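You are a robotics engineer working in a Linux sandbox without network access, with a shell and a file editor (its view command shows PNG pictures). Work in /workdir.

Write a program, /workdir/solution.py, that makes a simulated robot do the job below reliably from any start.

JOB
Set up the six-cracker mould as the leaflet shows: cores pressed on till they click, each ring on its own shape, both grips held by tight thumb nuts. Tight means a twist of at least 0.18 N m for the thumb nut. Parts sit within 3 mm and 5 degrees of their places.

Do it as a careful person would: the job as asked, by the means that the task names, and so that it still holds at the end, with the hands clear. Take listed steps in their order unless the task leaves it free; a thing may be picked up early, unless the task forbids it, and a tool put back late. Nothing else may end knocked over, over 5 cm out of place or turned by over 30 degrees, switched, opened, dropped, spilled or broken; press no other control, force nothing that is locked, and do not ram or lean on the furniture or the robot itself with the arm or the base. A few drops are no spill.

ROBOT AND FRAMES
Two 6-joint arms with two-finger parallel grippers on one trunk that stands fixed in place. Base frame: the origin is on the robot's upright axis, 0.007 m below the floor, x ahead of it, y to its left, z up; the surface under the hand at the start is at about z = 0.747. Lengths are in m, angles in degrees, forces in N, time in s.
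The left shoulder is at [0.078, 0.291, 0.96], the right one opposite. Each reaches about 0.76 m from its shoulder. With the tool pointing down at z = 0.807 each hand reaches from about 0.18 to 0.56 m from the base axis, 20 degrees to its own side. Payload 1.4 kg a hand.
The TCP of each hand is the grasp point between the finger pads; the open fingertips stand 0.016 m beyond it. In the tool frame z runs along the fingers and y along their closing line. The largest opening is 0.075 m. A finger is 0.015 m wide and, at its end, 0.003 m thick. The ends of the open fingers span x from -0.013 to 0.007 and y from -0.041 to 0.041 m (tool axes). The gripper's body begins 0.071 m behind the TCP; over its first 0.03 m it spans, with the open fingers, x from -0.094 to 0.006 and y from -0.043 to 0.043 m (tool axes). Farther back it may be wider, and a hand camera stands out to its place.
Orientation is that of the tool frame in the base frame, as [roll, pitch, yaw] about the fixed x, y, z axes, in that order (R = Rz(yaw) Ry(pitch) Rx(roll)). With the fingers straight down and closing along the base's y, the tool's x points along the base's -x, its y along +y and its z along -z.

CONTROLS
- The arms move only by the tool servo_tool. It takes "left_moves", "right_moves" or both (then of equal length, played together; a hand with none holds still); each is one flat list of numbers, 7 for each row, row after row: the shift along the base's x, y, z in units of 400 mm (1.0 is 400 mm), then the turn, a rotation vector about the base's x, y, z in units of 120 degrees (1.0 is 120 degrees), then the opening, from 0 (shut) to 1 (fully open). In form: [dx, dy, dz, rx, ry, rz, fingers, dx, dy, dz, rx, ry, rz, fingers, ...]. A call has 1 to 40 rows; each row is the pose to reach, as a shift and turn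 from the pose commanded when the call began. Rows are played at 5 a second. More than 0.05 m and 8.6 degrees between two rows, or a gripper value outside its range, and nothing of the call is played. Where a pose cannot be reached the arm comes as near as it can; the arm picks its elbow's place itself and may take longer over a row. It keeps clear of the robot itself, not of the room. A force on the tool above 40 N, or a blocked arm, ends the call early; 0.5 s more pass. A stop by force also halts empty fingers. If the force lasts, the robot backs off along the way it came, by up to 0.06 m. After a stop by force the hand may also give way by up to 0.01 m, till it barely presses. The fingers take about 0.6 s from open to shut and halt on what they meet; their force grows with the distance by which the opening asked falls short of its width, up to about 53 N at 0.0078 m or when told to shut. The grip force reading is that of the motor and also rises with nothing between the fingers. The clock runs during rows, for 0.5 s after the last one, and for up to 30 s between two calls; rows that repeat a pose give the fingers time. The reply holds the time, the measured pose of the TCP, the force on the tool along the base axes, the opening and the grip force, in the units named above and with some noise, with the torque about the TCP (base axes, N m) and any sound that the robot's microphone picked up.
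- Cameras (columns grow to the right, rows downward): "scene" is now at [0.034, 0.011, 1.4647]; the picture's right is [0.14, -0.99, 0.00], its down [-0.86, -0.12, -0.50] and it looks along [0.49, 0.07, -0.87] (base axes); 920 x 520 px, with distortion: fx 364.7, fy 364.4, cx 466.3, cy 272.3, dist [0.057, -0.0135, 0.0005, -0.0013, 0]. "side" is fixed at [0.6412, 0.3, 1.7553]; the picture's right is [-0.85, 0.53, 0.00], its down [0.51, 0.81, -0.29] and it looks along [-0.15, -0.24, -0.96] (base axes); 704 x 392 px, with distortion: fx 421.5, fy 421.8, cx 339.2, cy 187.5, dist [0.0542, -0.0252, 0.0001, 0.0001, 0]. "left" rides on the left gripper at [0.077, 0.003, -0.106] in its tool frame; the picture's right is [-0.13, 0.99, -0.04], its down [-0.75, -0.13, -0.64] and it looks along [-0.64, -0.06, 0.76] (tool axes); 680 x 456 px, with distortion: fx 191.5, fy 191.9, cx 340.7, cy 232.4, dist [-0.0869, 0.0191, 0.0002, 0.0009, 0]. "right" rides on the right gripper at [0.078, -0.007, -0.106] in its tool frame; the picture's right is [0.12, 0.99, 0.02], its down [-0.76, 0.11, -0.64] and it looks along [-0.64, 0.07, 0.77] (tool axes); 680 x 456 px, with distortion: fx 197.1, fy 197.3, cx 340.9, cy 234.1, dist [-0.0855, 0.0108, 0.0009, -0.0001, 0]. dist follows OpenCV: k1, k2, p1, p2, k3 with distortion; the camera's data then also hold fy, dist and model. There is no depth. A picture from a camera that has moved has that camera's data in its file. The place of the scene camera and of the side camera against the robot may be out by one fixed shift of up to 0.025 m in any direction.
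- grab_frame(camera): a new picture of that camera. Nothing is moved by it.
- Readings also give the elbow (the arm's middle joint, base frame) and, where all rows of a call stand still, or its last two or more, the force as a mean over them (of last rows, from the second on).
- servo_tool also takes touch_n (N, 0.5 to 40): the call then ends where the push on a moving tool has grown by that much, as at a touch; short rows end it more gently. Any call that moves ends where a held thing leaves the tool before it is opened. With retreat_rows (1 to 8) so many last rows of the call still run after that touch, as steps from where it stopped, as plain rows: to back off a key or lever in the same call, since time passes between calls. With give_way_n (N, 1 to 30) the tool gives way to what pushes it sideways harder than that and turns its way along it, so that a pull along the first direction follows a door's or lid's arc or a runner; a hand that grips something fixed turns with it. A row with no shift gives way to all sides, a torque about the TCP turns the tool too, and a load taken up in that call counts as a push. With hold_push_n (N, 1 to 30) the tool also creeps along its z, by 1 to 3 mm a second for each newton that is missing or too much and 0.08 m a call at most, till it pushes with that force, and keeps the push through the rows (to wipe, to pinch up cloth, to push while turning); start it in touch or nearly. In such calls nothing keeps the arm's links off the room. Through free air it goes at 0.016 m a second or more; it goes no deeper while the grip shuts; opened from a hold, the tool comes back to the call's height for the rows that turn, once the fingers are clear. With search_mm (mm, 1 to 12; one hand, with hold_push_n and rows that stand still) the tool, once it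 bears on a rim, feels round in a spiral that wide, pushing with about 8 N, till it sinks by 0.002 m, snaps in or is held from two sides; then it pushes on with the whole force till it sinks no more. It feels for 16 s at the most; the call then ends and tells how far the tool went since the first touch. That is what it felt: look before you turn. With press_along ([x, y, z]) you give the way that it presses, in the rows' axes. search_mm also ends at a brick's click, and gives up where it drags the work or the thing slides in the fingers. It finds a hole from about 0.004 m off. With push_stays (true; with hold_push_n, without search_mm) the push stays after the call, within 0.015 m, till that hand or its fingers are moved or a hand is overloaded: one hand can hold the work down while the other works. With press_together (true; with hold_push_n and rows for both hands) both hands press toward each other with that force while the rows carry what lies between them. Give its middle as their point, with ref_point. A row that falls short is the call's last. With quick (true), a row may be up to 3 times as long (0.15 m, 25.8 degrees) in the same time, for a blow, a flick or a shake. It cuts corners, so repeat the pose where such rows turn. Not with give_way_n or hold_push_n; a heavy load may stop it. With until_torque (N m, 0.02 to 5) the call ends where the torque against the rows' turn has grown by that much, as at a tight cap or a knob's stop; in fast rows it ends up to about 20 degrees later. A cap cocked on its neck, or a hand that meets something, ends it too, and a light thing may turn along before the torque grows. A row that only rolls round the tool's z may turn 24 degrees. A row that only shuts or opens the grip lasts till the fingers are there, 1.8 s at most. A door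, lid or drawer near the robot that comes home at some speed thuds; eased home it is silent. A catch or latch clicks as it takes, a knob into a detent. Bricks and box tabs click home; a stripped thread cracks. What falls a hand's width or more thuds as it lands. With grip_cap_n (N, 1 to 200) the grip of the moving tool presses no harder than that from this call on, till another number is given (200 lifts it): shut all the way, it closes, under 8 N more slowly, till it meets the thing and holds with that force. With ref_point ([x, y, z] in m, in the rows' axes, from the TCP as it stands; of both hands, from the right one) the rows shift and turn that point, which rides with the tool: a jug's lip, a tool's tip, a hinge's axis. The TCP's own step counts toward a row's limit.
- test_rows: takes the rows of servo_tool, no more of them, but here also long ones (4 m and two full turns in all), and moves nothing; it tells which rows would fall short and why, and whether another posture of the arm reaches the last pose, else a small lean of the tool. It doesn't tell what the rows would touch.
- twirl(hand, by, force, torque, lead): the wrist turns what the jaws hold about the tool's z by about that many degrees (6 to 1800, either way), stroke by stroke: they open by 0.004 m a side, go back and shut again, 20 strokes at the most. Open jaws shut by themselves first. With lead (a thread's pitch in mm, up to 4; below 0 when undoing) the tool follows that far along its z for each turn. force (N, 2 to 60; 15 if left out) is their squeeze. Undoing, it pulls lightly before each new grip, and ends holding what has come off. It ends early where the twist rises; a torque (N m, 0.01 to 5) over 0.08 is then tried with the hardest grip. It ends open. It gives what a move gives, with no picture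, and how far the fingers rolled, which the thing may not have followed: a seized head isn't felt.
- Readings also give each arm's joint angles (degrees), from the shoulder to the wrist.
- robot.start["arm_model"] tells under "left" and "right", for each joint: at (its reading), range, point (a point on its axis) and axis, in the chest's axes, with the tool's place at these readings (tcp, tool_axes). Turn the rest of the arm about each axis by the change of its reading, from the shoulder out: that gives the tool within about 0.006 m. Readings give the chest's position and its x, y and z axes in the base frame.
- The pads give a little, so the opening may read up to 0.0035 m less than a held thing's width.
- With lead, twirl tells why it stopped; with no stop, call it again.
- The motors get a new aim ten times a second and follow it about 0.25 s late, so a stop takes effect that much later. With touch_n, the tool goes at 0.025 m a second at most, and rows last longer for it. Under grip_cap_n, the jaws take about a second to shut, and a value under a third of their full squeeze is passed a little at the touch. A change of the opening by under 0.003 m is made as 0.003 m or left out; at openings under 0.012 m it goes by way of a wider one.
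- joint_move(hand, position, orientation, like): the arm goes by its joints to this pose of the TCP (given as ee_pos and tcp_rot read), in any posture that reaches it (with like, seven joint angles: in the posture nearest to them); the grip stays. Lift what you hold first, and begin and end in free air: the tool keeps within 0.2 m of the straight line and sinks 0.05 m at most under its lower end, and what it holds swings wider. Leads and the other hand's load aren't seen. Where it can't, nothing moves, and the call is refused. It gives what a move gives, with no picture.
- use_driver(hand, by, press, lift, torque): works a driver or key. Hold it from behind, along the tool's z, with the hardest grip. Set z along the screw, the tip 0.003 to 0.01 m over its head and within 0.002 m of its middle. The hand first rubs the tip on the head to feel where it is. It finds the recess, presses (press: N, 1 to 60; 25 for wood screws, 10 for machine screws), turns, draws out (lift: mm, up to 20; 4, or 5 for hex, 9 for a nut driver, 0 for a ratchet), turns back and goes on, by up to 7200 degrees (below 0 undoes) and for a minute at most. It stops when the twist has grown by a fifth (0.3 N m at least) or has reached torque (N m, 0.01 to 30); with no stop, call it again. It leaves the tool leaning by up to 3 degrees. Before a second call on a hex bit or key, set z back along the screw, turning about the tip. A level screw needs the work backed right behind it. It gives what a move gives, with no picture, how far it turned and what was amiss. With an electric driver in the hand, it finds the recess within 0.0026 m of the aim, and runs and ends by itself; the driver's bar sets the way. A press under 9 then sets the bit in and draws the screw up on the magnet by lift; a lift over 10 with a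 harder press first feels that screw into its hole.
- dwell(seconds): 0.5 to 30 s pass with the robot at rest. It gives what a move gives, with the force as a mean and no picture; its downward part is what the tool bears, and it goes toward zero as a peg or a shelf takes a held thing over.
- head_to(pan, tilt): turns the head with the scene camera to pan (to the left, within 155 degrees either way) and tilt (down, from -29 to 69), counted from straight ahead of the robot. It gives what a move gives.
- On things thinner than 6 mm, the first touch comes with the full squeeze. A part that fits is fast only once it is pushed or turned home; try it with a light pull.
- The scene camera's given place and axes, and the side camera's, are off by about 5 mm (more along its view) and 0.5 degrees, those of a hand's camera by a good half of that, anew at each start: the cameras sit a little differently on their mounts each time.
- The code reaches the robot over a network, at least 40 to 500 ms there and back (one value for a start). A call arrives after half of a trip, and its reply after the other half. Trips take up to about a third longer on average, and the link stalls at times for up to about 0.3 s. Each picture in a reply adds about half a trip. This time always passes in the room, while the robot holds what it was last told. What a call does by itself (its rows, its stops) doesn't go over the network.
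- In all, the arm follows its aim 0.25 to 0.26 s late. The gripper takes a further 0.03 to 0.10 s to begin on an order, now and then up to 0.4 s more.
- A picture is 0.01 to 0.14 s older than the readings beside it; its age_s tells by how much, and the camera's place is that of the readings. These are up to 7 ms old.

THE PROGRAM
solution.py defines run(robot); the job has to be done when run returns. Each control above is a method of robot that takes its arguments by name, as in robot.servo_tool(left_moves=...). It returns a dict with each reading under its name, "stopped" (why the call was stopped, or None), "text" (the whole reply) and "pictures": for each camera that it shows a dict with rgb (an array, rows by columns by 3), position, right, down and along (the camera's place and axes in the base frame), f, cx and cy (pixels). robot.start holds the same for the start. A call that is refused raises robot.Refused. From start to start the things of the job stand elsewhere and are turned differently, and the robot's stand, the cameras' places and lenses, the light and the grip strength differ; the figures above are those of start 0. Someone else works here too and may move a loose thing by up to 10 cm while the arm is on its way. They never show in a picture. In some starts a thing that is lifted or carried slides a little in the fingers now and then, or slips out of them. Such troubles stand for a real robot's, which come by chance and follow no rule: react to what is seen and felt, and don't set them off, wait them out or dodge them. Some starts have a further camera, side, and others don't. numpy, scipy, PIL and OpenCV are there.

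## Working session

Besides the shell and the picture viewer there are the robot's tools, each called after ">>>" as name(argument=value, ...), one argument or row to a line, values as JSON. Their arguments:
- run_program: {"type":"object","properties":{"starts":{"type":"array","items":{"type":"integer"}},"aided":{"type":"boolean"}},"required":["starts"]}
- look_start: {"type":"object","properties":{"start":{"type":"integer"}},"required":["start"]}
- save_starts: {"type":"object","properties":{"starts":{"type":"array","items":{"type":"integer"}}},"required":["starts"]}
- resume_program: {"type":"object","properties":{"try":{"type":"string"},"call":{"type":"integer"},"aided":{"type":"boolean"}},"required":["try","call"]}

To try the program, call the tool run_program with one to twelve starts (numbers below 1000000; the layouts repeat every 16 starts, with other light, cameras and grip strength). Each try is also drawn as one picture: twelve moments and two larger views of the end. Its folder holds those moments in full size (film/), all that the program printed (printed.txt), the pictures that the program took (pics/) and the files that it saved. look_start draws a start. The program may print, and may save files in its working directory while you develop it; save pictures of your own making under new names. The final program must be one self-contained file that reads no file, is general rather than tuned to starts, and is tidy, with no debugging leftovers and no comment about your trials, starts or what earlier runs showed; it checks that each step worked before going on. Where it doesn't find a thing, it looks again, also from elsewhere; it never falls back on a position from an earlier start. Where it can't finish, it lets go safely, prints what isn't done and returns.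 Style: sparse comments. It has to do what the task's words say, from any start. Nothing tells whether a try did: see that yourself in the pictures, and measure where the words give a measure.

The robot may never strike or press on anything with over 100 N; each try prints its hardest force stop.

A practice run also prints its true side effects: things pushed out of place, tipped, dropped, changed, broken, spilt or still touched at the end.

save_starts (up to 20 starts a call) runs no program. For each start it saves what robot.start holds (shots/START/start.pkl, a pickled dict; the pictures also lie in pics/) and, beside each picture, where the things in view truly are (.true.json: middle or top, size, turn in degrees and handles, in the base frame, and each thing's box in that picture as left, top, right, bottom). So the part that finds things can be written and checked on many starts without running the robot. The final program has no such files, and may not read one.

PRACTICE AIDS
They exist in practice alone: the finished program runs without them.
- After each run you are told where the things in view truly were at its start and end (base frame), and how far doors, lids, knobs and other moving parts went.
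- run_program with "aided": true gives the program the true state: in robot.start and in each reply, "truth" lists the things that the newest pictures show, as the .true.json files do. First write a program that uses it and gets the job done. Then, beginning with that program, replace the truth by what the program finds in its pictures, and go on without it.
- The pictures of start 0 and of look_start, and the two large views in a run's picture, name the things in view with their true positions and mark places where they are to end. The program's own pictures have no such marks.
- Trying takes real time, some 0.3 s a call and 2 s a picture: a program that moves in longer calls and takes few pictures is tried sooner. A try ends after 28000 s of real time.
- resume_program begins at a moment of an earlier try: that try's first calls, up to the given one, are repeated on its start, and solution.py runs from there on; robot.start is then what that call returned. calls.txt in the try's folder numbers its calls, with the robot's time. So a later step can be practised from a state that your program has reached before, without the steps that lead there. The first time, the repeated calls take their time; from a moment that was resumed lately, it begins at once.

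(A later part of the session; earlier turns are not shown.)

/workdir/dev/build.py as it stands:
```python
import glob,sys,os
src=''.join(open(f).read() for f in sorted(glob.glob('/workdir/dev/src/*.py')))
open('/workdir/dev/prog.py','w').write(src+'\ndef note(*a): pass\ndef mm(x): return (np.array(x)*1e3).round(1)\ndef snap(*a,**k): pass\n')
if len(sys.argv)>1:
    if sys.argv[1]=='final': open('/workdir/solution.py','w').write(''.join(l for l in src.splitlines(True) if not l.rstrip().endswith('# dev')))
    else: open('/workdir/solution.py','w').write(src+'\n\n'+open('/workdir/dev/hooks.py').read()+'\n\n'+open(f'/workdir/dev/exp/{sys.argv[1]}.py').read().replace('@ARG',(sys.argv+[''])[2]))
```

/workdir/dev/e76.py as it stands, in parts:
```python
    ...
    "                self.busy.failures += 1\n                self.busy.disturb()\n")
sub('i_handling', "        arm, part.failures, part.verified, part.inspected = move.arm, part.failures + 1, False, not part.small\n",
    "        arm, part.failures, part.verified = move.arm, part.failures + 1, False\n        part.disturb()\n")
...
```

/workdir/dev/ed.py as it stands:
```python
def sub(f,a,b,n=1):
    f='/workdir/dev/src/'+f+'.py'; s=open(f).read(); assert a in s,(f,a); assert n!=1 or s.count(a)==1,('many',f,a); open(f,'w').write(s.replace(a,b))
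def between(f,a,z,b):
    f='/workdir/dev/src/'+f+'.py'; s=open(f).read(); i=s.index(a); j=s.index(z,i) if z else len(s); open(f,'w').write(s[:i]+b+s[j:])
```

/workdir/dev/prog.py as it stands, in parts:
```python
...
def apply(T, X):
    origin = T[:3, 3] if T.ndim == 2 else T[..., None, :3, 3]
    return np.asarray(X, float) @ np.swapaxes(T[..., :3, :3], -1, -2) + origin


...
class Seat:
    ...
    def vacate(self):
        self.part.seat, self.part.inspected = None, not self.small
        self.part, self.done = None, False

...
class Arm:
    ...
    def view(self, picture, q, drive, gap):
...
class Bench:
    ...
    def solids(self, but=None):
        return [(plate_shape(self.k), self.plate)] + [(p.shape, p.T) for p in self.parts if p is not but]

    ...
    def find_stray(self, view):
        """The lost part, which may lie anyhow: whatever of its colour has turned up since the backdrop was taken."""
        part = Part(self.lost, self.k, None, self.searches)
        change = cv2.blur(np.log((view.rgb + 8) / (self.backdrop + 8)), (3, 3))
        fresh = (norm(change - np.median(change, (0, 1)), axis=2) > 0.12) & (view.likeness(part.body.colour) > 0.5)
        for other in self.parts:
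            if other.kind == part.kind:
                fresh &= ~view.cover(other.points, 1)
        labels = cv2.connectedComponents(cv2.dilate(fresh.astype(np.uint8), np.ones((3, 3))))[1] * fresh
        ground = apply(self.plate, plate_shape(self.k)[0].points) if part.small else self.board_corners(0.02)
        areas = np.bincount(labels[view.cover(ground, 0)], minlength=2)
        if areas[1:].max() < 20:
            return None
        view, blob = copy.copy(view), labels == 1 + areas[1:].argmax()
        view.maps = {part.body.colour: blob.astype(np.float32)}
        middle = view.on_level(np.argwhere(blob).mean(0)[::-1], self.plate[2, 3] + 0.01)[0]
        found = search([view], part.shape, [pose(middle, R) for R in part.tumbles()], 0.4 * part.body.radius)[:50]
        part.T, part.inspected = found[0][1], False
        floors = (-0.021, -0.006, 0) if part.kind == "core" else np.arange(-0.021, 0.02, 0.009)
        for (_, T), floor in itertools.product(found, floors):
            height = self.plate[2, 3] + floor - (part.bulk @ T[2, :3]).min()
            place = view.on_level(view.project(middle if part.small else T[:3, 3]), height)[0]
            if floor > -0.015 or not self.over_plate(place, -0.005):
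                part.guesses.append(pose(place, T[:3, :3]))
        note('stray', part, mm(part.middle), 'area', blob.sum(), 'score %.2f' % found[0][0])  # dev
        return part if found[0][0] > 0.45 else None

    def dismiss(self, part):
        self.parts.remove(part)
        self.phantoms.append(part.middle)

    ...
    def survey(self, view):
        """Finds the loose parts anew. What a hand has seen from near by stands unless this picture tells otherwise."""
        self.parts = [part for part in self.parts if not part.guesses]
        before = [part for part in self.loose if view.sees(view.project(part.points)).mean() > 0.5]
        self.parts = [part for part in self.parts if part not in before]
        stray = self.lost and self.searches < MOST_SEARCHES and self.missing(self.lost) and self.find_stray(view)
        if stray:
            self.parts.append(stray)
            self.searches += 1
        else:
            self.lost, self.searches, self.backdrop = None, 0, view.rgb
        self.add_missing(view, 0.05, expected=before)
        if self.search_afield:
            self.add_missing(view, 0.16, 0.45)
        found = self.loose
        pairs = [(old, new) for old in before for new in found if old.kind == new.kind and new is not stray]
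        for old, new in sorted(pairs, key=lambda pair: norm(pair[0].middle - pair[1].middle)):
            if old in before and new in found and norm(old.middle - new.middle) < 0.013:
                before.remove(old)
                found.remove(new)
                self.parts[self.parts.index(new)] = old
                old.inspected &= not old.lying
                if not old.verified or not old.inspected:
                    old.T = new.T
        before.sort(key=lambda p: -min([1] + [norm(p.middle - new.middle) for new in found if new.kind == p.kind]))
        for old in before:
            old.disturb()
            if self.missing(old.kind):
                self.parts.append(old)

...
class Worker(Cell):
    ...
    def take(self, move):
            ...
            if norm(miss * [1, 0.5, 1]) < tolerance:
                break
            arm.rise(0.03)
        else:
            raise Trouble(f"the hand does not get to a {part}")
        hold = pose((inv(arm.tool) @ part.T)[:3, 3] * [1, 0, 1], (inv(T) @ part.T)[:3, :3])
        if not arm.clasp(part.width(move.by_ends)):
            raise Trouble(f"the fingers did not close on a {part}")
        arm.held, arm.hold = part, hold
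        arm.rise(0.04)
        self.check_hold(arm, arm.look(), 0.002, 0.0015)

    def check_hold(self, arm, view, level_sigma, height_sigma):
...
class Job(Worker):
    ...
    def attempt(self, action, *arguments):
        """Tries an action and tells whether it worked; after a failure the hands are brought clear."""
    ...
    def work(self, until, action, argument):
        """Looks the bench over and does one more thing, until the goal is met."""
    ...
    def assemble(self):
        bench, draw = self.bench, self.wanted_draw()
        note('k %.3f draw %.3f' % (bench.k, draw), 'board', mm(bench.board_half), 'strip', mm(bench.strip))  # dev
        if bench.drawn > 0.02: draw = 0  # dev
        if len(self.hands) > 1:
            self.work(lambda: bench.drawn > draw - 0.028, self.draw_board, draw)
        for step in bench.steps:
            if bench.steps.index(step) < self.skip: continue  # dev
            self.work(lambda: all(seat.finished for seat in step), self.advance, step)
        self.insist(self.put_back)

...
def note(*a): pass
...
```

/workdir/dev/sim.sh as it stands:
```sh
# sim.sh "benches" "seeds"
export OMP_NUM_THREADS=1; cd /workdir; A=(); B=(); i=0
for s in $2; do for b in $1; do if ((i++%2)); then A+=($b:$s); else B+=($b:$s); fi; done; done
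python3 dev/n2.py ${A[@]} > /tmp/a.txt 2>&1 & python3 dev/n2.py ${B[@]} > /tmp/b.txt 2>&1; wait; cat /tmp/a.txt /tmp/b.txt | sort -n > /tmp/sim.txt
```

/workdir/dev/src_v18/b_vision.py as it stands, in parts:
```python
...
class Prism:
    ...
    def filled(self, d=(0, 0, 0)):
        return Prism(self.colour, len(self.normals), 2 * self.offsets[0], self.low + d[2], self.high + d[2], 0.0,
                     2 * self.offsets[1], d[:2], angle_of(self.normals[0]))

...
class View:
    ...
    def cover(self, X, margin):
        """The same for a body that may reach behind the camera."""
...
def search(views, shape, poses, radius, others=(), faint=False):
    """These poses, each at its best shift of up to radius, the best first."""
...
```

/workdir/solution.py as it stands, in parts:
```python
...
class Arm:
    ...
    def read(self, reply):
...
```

```bash
cd /workdir && cat > dev/e88.py <<'E'
from ed import *
sub('f_bench','''    def dismiss(self, part):''','''    def ring_knocked_off(self, view):
        """Whether a seated ring now fits better beside its pad. It then counts as lost."""
        for ring in [seat.part for seat in self.steps[1] if seat.done]:
            (on, _), (beside, T) = (search([view], [ring.body.filled()], [ring.T], radius, self.solids(ring))[0]
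                                    for radius in (0.004, 0.02))
            if beside > on + 0.1:
                note('KNOCKED', ring.seat, round(on, 2), round(beside, 2))  # dev
                ring.seat.vacate()
                self.parts.remove(ring)
                shows = view.cover(apply(T, ring.bulk), 2) & (beside > 0.5)
                self.lost, self.searches, self.backdrop = ring.kind, 0, self.backdrop * ~shows[..., None]
                return True
        return False

    def dismiss(self, part):''')
sub('f_bench','''        if stray:
            self.parts.append(stray)''','''        stray = stray or self.ring_knocked_off(view) and self.find_stray(view)
        if stray:
            self.parts.append(stray)''')
sub('j_job','''        for step in bench.steps:
            if bench.steps.index(step) < self.skip: continue  # dev
            self.work(lambda: all(seat.finished for seat in step), self.advance, step)
''','''        for _ in range(2):  # the second pass makes good what has been knocked off meanwhile
            for step in bench.steps:
                if bench.steps.index(step) < self.skip: continue  # dev
                self.work(lambda: all(seat.finished for seat in step), self.advance, step)
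            self.attempt(self.survey)
''')
E
python3 dev/e88.py && grep -n -A8 "def cover" dev/src/b_vision.py && python3 dev/build.py full "{'limit':6000,'troubles':8,'state':'057_start193/state_1299.pkl'}" && sed -n '1298,1300p' runs/057_start193/calls.txt | cut -c1-100; grep -E "^(STATE|DRAG|MOVE|TROUBLE)" runs/057_start193/notes.txt | awk '$2>1100' | cut -c1-170
```

```text
185:    def cover(self, X, margin):
186-        """The same for a body that may reach behind the camera."""
187-        def ahead(points):
188-            local = (points - self.eye) @ self.T[:3, :3]
189-            return points[2.3 * local[:, 2] > norm(local[:, :2], axis=1)]
190-
191-        if len(ahead(X)) < len(X):
192-            X = ahead(np.linspace(X[:, None], X[None], 9).reshape(-1, 3))
193-        return self.mask(X, margin) if len(X) >= 3 else np.zeros(self.blind.shape, bool)
1298 2178.2 s grab_frame
1299 2180.2 s dwell
1300 2183.1 s servo_tool
TROUBLE 1108 dropped on purpose ['advance', '<genexpr>', 'deliver', 'put_in', 'insert']
STATE 1112 DROP
STATE 1116 6 6 2 0
MOVE 1120 nut [529.1 186.5 786.3] tilt 16 cost 1.7 ('left', 0, -8, 'None', [527.5, 255.9, 760.7], 30, 0)
MOVE 1139 nut [523.  254.8 749.5] tilt 0 cost 0.1 ('left', 20, -6, 'left nut', [537.6, 178.8, 799.7], -8, 20)
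STATE 1173 6 6 2 0
STATE 1275 6 6 2 1
MOVE 1279 nut [491.9 104.8 767.7] tilt 130 cost inf False
DRAG 1279 nut [491.9 104.8 767.7] cost 0.8 ('left', [[490.2, 104.4, 798.6], [451.2, 104.4, 798.6]], 15, np.float64(20.0))
STATE 1287 6 6 2 1
MOVE 1291 nut [525.4 106.1 765.8] tilt 93 cost inf False
DRAG 1291 nut [525.4 106.1 765.8] cost 2.3 ('left', [[522.4, 107.0, 795.3], [541.9, 73.2, 795.3]], -14, np.float64(29.999999999999996))
STATE 1299 6 6 2 1
MOVE 1303 nut [ 406.8 -241.6  751.3] tilt 0 cost 0.2 ('right', 20, 10, 'right nut', [569.2, -105.1, 799.7], 21, 20)
STATE 1333 6 6 2 1
```

```bash
cd /workdir && for d in runs/05[67]_start*; do echo "== ${d#*runs/}"; grep -E "^(DROP|stray|TROUBLE)" $d/notes.txt | grep -v purpose | sed -e "s/\['.*//; s/\.[0-9] / /g; s/  */ /g" | awk '/^DROP/{printf "\nD%s ",$3; next} /^TROUBLE/{printf "T%s ",$2; next} {printf "s(%s,%s) ",$(NF-2),$NF}' | grep -E "s\(.*s\(|T" | cut -c1-200; done; grep -E "^(STATE|DRAG|MOVE|TROUBLE|stray|  locate)" runs/057_start192/notes.txt | grep -B12 -A3 "^DRAG 442" | cut -c1-130
```

```text
== 056_start194
== 056_start197
Dcore s(212,0.70) T359 s(218,0.72) 
Dgreen s(501,0.69) s(503,0.70) s(501,0.69) s(499,0.69) s(502,0.68) s(503,0.70) s(501,0.69) T859 T879 T899 T919 T939 T959 T979 T999 T1019 T1039 T1059 
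== 056_start198
Dcore s(145,0.97) T222 s(146,0.91) 
Dnut T901 
== 056_start199
Dcore s(129,0.80) T337 
Dyellow T540 T1157 s(1021,0.99) T1174 s(887,0.90) s(965,0.97) T1219 s(808,0.79) s(1067,0.91) 
== 056_start202
Dcore s(192,0.76) T571 
Dpink s(347,0.80) T704 s(299,0.99) T719 s(303,1.00) T755 s(311,0.93) T773 s(307,0.99) T794 s(311,0.97) T815 s(314,0.98) T833 T873 T894 T915 
== 056_start203
Dgreen s(246,0.87) s(43,0.31) 
Dgrip s(725,0.84) T662 s(507,0.68) 
Dgrip s(935,0.94) T781 s(899,0.83) 
Dnut T1012 
== 057_start192
Dcore s(139,0.82) T466 
== 057_start193
Dcore T461 s(762,0.99) s(774,0.97) s(755,0.99) 
Dgrip s(689,0.96) T1037 s(424,0.89) 
Dnut s(57,0.95) s(25,0.56) s(42,0.67) s(45,0.66) s(188,0.25) 
== 057_start195
Dcore T415 T431 T446 T450 T454 T458 T462 T466 T470 T474 T478 
== 057_start197
Dyellow s(487,0.67) s(74,0.16) 
Dnut s(80,0.78) T1196 s(78,0.67) s(79,0.76) 
== 057_start202
Dcore T417 
Dgreen s(295,0.87) T692 s(300,0.88) T710 s(299,0.89) T728 s(300,0.91) T746 s(300,0.91) T764 s(302,0.91) T785 s(295,0.88) T803 T817 
Dyellow s(465,0.84) T916 T923 T943 T963 T970 T977 T984 T991 T1011 T1018 T1025 
== 057_start204
T132 
Dgrip s(1300,0.96) T902 s(1091,0.97) 
== 057_start205
Dnut T1119 T1146 T1174 
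== 057_start206
Dgrip s(1052,0.96) T855 s(1013,0.97) T889 s(816,0.93) 
  locate core [ 0.2  0.  -0.2] tilt 90 merit 0.76
  locate core [ 0.  -3.1 -0.8] tilt 90 merit 0.67
MOVE 390 core [402.7 244.9 767. ] tilt 90 cost 2.0 ('left', 45, -90, 'None', [397.9, 241.5, 780.1], -135, 40)
  locate core [-0.  -0.2 -0. ] tilt 90 merit 0.58
  locate core [0.1 0.3 0.1] tilt 90 merit 0.38
  locate core [-1.2 -1.2  0.4] tilt 0 merit 0.60
MOVE 409 core [401.8 248.2 772. ] tilt 0 cost 0.3 ('left', 25, -11, 'far left core', [586.0, 93.0, 803.5], -27, 25)
  locate core [ 0.1  0.  -0.1] tilt 0 merit 0.77
  locate core [ 1.7 -0.5 -1.9] tilt 0 merit 0.70
STATE 438 5 0 0 0
  locate core [-5.4 11.4  4.3] tilt 0 merit 0.57
MOVE 442 core [610.  178.3 772.1] tilt 0 cost inf False
DRAG 442 core [610.  178.3 772.1] cost 0.5 ('left', [[606.9, 178.3, 801.1], [617.0, 215.9, 801.1]], 0, np.float64(29.9999999999999
STATE 450 5 0 0 0
  locate core [-3.8  9.2  4.3] tilt 0 merit 0.52
MOVE 454 core [609.  177.9 772.1] tilt 0 cost inf False
```

```bash
cd /workdir && cat > dev/e89.py <<'E'
from ed import *
sub('f_bench','''            if other.kind == part.kind:
                fresh &=''','''            if other.body.colour == part.body.colour:
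                fresh &=''')
sub('f_bench','areas[1:].max() < 20','areas[1:].max() < 30')
sub('i_handling','''        arm.held, arm.hold = part, hold
''','''        arm.held, arm.hold = part, hold
        if part.guesses:
            self.bench.lost = None
''')
E
python3 dev/e89.py && grep -h "^stray" runs/05[4567]_start*/notes.txt | awk '{print $2, $(NF-2), $NF}' | sort -k2 -n | head -14 | tr '\n' ';' ; python3 dev/build.py full "{'limit':6000,'troubles':8,'state':'057_start193/state_1299.pkl'}"; cp -r dev/src dev/src_v19
```

```text
pink 22 0.25;pink 23 0.25;pink 23 0.25;pink 23 0.25;nut 25 0.56;core 26 0.42;pink 27 0.19;pink 27 0.19;pink 27 0.19;pink 28 0.19;pink 28 0.19;pink 28 0.21;pink 29 0.20;pink 29 0.20;
```

>>> resume_program(
  try="057_start193",
  call=1299,
  aided=true,
)

```text
start 193: the program ran to its end; ended at 2572 s after 198 calls; force stops 0; side effects: none; picture: runs/058_start193/film.png
truly, at the start (base frame, m): round ring middle [0.526, 0.242, 0.753], turned 144.0 degrees; six-sided ring middle [0.602, 0.247, 0.753], turned 103.0 degrees; square ring middle [0.754, -0.163, 0.753], turned -113.0 degrees; round ring middle [0.638, -0.179, 0.753], turned 85.0 degrees; six-sided ring middle [0.547, -0.166, 0.753], turned 167.0 degrees; square ring middle [0.727, 0.33, 0.753], turned -179.0 degrees; wooden grip middle [0.519, 0.129, 0.753], turned 96.0 degrees; wooden grip middle [0.513, -0.037, 0.753], turned -83.0 degrees; mould core middle [0.395, 0.223, 0.752], turned 2.0 degrees; mould core middle [0.412, 0.114, 0.752], turned -27.0 degrees; mould core middle [0.433, 0.028, 0.756], turned -123.0 degrees; mould core middle [0.436, -0.013, 0.752], turned 5.0 degrees; mould core middle [0.45, -0.063, 0.752], turned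 12.0 degrees; mould core middle [0.479, -0.143, 0.752], turned -82.0 degrees; thumb nut middle [0.427, 0.263, 0.75], turned -147.0 degrees; thumb nut middle [0.519, -0.226, 0.75], turned -138.0 degrees
truly, at the end (base frame, m): round ring middle [0.616, 0.121, 0.768], turned 172.0 degrees; six-sided ring middle [0.701, 0.054, 0.768], turned 97.0 degrees; square ring middle [0.633, -0.029, 0.768], turned -83.0 degrees; round ring middle [0.71, -0.02, 0.768], turned 93.0 degrees; six-sided ring middle [0.625, 0.046, 0.768], turned 156.0 degrees; square ring middle [0.693, 0.129, 0.768], turned -174.0 degrees; wooden grip middle [0.678, -0.091, 0.768], turned 6.0 degrees; wooden grip middle [0.647, 0.191, 0.768], turned 6.0 degrees; mould core middle [0.616, 0.121, 0.778], turned 79.0 degrees; mould core middle [0.71, -0.02, 0.778], turned 65.0 degrees; mould core middle [0.633, -0.029, 0.778], turned -150.0 degrees; mould core middle [0.625, 0.046, 0.778], turned 153.0 degrees; mould core middle [0.702, 0.054, 0.778], turned -24.0 degrees; mould core middle [0.693, 0.129, 0.778], turned 144.0 degrees; thumb nut middle [0.648, 0.191, 0.785], turned 171.0 degrees; thumb nut middle [0.679, -0.09, 0.785], turned 149.0 degrees
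```

```bash
cd /workdir; grep -E "^(KNOCKED|TROUBLE|END|stray)" runs/058_start193/notes.txt | cut -c1-150; python3 dev/build.py; timeout 560 bash dev/sim.sh "164 165 134 167 168 137 106 171 173 174 143 112 177 178 179" "1 11" > /dev/null 2>&1; cut -c1-110 /tmp/sim.txt | head -40
```

```text
KNOCKED near left yellow ring 0.51 0.7
stray yellow ring [513.8 104.3 773.6] area 204 score 0.66
END calls 1497 t 2571.5 real 622 cpu 15 not done: []
106:1 ok 5s  ce5 c2 slide-110 c2 t15/154 t30/140 slide107
106:11 ok 7s  c2 c2 c3 slide-110 c4 t15/154 t30/140 slide107
112:1 ok 8s  c2 c2 n2 ce5 c4 c2 slide-115 c3 t15/154 t40/126 slide112
112:11 ok 9s  c2 c2 n2 c3 slide-115 C6! ce5 c2 t15/154 t40/126 slide112
134:1 ok 6s  c5 c3 c7! c3 c4 c4 t15/154 t15/154
134:11 ok 8s  ce7 c3 c3 c5 c3 c6 c3 c3 c5 c2 t15/154 t15/154
137:1 ok 7s  n2 c4 c3 c3 c3 slide-135 c2 c2 c2 c2 t15/154 t35/126 slide131
137:11 ok 7s  n2 c2 c2 c2 c2 slide-135 c3 c4 c3 t15/154 t35/126 slide131
143:1 ok 6s  c2 ce5 c2 slide-125 c4 p2 g2 t15/154 t40/126 slide121
143:11 ok 10s  c2 c3 c2 c6 ce6 slide-125 c5 c3 c3 c2 p2 g4 t15/154 t40/126 slide121
164:1 ok 7s  c4 c4 c3 c5 c3 y3 t20/154 t15/154
164:11 ok 9s  c3 ce5 c2 ce5 c2 c2 y3 t20/154 t15/154
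165:1 ok 7s  c3 c2 c2 slide-125 c6 c2 t15/154 t25/126 slide121
165:11 ok 8s  c2 c2 ce5 c2 c2 slide-125 c2 c6! t15/154 t25/126 slide121
167:1 ok 8s  ce6 c4 c5 slide-55 c2 c2 c3 t15/154 t35/140 slide56
167:11 ok 6s  c3 c2 c2 c2 slide-55 t15/154 t35/140 slide56
168:1 ok 8s  c2 ce5 c2 c3 c2 c2 t25/154 t15/154
168:11 ok 7s  c3 c3 c3 c2 c3 c2 t25/154 t15/154
171:1 ok 11s  c3 ce5 ce5 c2 slide-75 c4 c3 c2 gr2 g3 t15/154 t25/140 slide75
171:11 ok 9s  c2 c2 c2 c2 c2 slide-75 ce6 c3 g3 t15/154 t25/140 slide75
173:1 ok 4s  ce5 slide-100 c2 t15/154 t15/154 slide98
173:11 ok 7s  c3 slide-100 c3 c4 ce6 c2 t15/154 t15/154 slide98
174:1 ok 11s  c2 n2 c3 c5 c5 c2 slide-115 c2 c2 c2 t15/154 t30/126 slide112
174:11 ok 10s  c2 n2 c2 c3 ce5 slide-115 c3 c7! n2 t15/154 t30/126 slide112
177:1 ok 9s  ce6 ce7 ce6 ce6 c5 RAKE-6.6/239of360 0.708>0.660@45>30 slide-60 c3 c2 c3 c2 c2 t15/154 t15/154 sl
177:11 ok 8s  c4 c2 c5 RAKE-6.6/243of360 0.708>0.660@45>30 slide-60 c4 c7 c3 c3 t15/154 t15/154 slide61
178:1 ok 10s  ce5 ce5 c2 c2 c3 RAKE-3.4/26of540 0.769>0.732@50>43 RAKE-6.5/324of540 0.695>0.647@45>30 slide-13
178:11 ok 11s  ce6 c5 c4 c2 RAKE-3.5/26of540 0.769>0.732@50>43 RAKE-6.5/324of540 0.695>0.647@45>30 slide-135 c
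179:1 ok 9s  c3 c4! c2 slide-135 c3 c3 t15/154 t20/140 slide131
179:11 ok 7s  c3 c2 slide-135 c2 t15/154 t20/140 slide131
```

```bash
cd /workdir && python3 dev/build.py final && python3 dev/lint.py; awk 'length>120' solution.py | head; wc -l solution.py; grep -nE "note\(|snap\(|save\(|audit|mm\(|truth|open\(|skip|# dev" solution.py; python3 -c "import ast;ast.parse(open('solution.py').read())"; cp solution.py dev/final_v19.py; md5sum solution.py; sed -n 1,40p solution.py; grep -n "#" solution.py | cut -c1-150
```

```text
unused def run
unused name busy 2388
undefined {'trouble'}
2553 lines; longest 120 over 140: 0
2552 solution.py
6ec44fc512c92fc2317de94acc38b6a7  solution.py
"""Sets up the six-cracker mould: cores, rings, grips and thumb nuts, in the leaflet's order."""
import contextlib
import copy
import functools
import itertools
from collections import namedtuple
from types import SimpleNamespace

import cv2
import numpy as np
from scipy.linalg import block_diag
from scipy.ndimage import gaussian_filter1d
from scipy.optimize import least_squares
from scipy.spatial.transform import Rotation

rad, deg, norm = np.radians, np.degrees, np.linalg.norm
UP = np.array([0.0, 0.0, 1.0])


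class Trouble(Exception):
    """A step did not work; it may be tried again."""


# ---------------------------------------------------------------- poses

def rot_about(axis, a):
    R, i, j = np.zeros(np.shape(a) + (3, 3)), (axis + 1) % 3, (axis + 2) % 3
    c, s = np.cos(a), np.sin(a)
    R[..., axis, axis], R[..., i, i], R[..., j, j], R[..., j, i], R[..., i, j] = 1, c, c, s, -s
    return R


rot_x, rot_y, rot_z = (functools.partial(rot_about, axis) for axis in range(3))


def rot(vector):
    return cv2.Rodrigues(np.array(vector, float))[0]


def rotvec(R):
24:# ---------------------------------------------------------------- poses
101:# ---------------------------------------------------------------- arm kinematics
169:# ---------------------------------------------------------------- shapes
233:# ---------------------------------------------------------------- pictures
235:# Each colour is a stretch in (red against green, yellow against blue), as logarithms.
278:        # White in the shade takes on much of the colour round it.
371:# ---------------------------------------------------------------- fitting shapes to pictures
469:    # The edge is placed by the part of the inner colour that shading of the outer one cannot produce.
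525:# ---------------------------------------------------------------- the parts, at their nominal size
535:FIRM_TWIST = 0.28  # beyond the joints' friction: well over the 0.18 N m asked for
583:        self.guesses = []  # how it may lie, if it has fallen
762:# ---------------------------------------------------------------- arms
1022:# ---------------------------------------------------------------- self-calibration on the plate
1025:# An arm's errors, six each: joint offsets, the camera's mount, backlash, bending and the arm's footing.
1102:# ---------------------------------------------------------------- what lies where
1105:FAINT, CLEAR = 0.3, 0.56  # merits of a fit
1320:        for fit in fits if close and part.kind == "core" else []:  # in the shade it is nearly as brown as the board
1370:            if kind == "nut":  # its top may gleam white
1524:# ---------------------------------------------------------------- choosing grasps and places
1581:        half = width / 2 + (0.002 if self.but.kind in SIDES and self.but.guesses else -0.003)  # it may lie round a core
1824:# ---------------------------------------------------------------- looking and getting about
1826:# Reach, bearing off the plate, height, azimuth, lean and roll of the views in which a hand gets to know its errors.
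1832:WORK_HEIGHT = 0.775  # rough height of the pads, until the cameras have measured it
2025:# ---------------------------------------------------------------- handling the parts
2378:# ---------------------------------------------------------------- the job
2382:FAILURES = (Trouble, ValueError, IndexError, ZeroDivisionError, cv2.error)  # an empty picture ends in these
2531:        for _ in range(2):  # the second pass makes good what has been knocked off meanwhile
```

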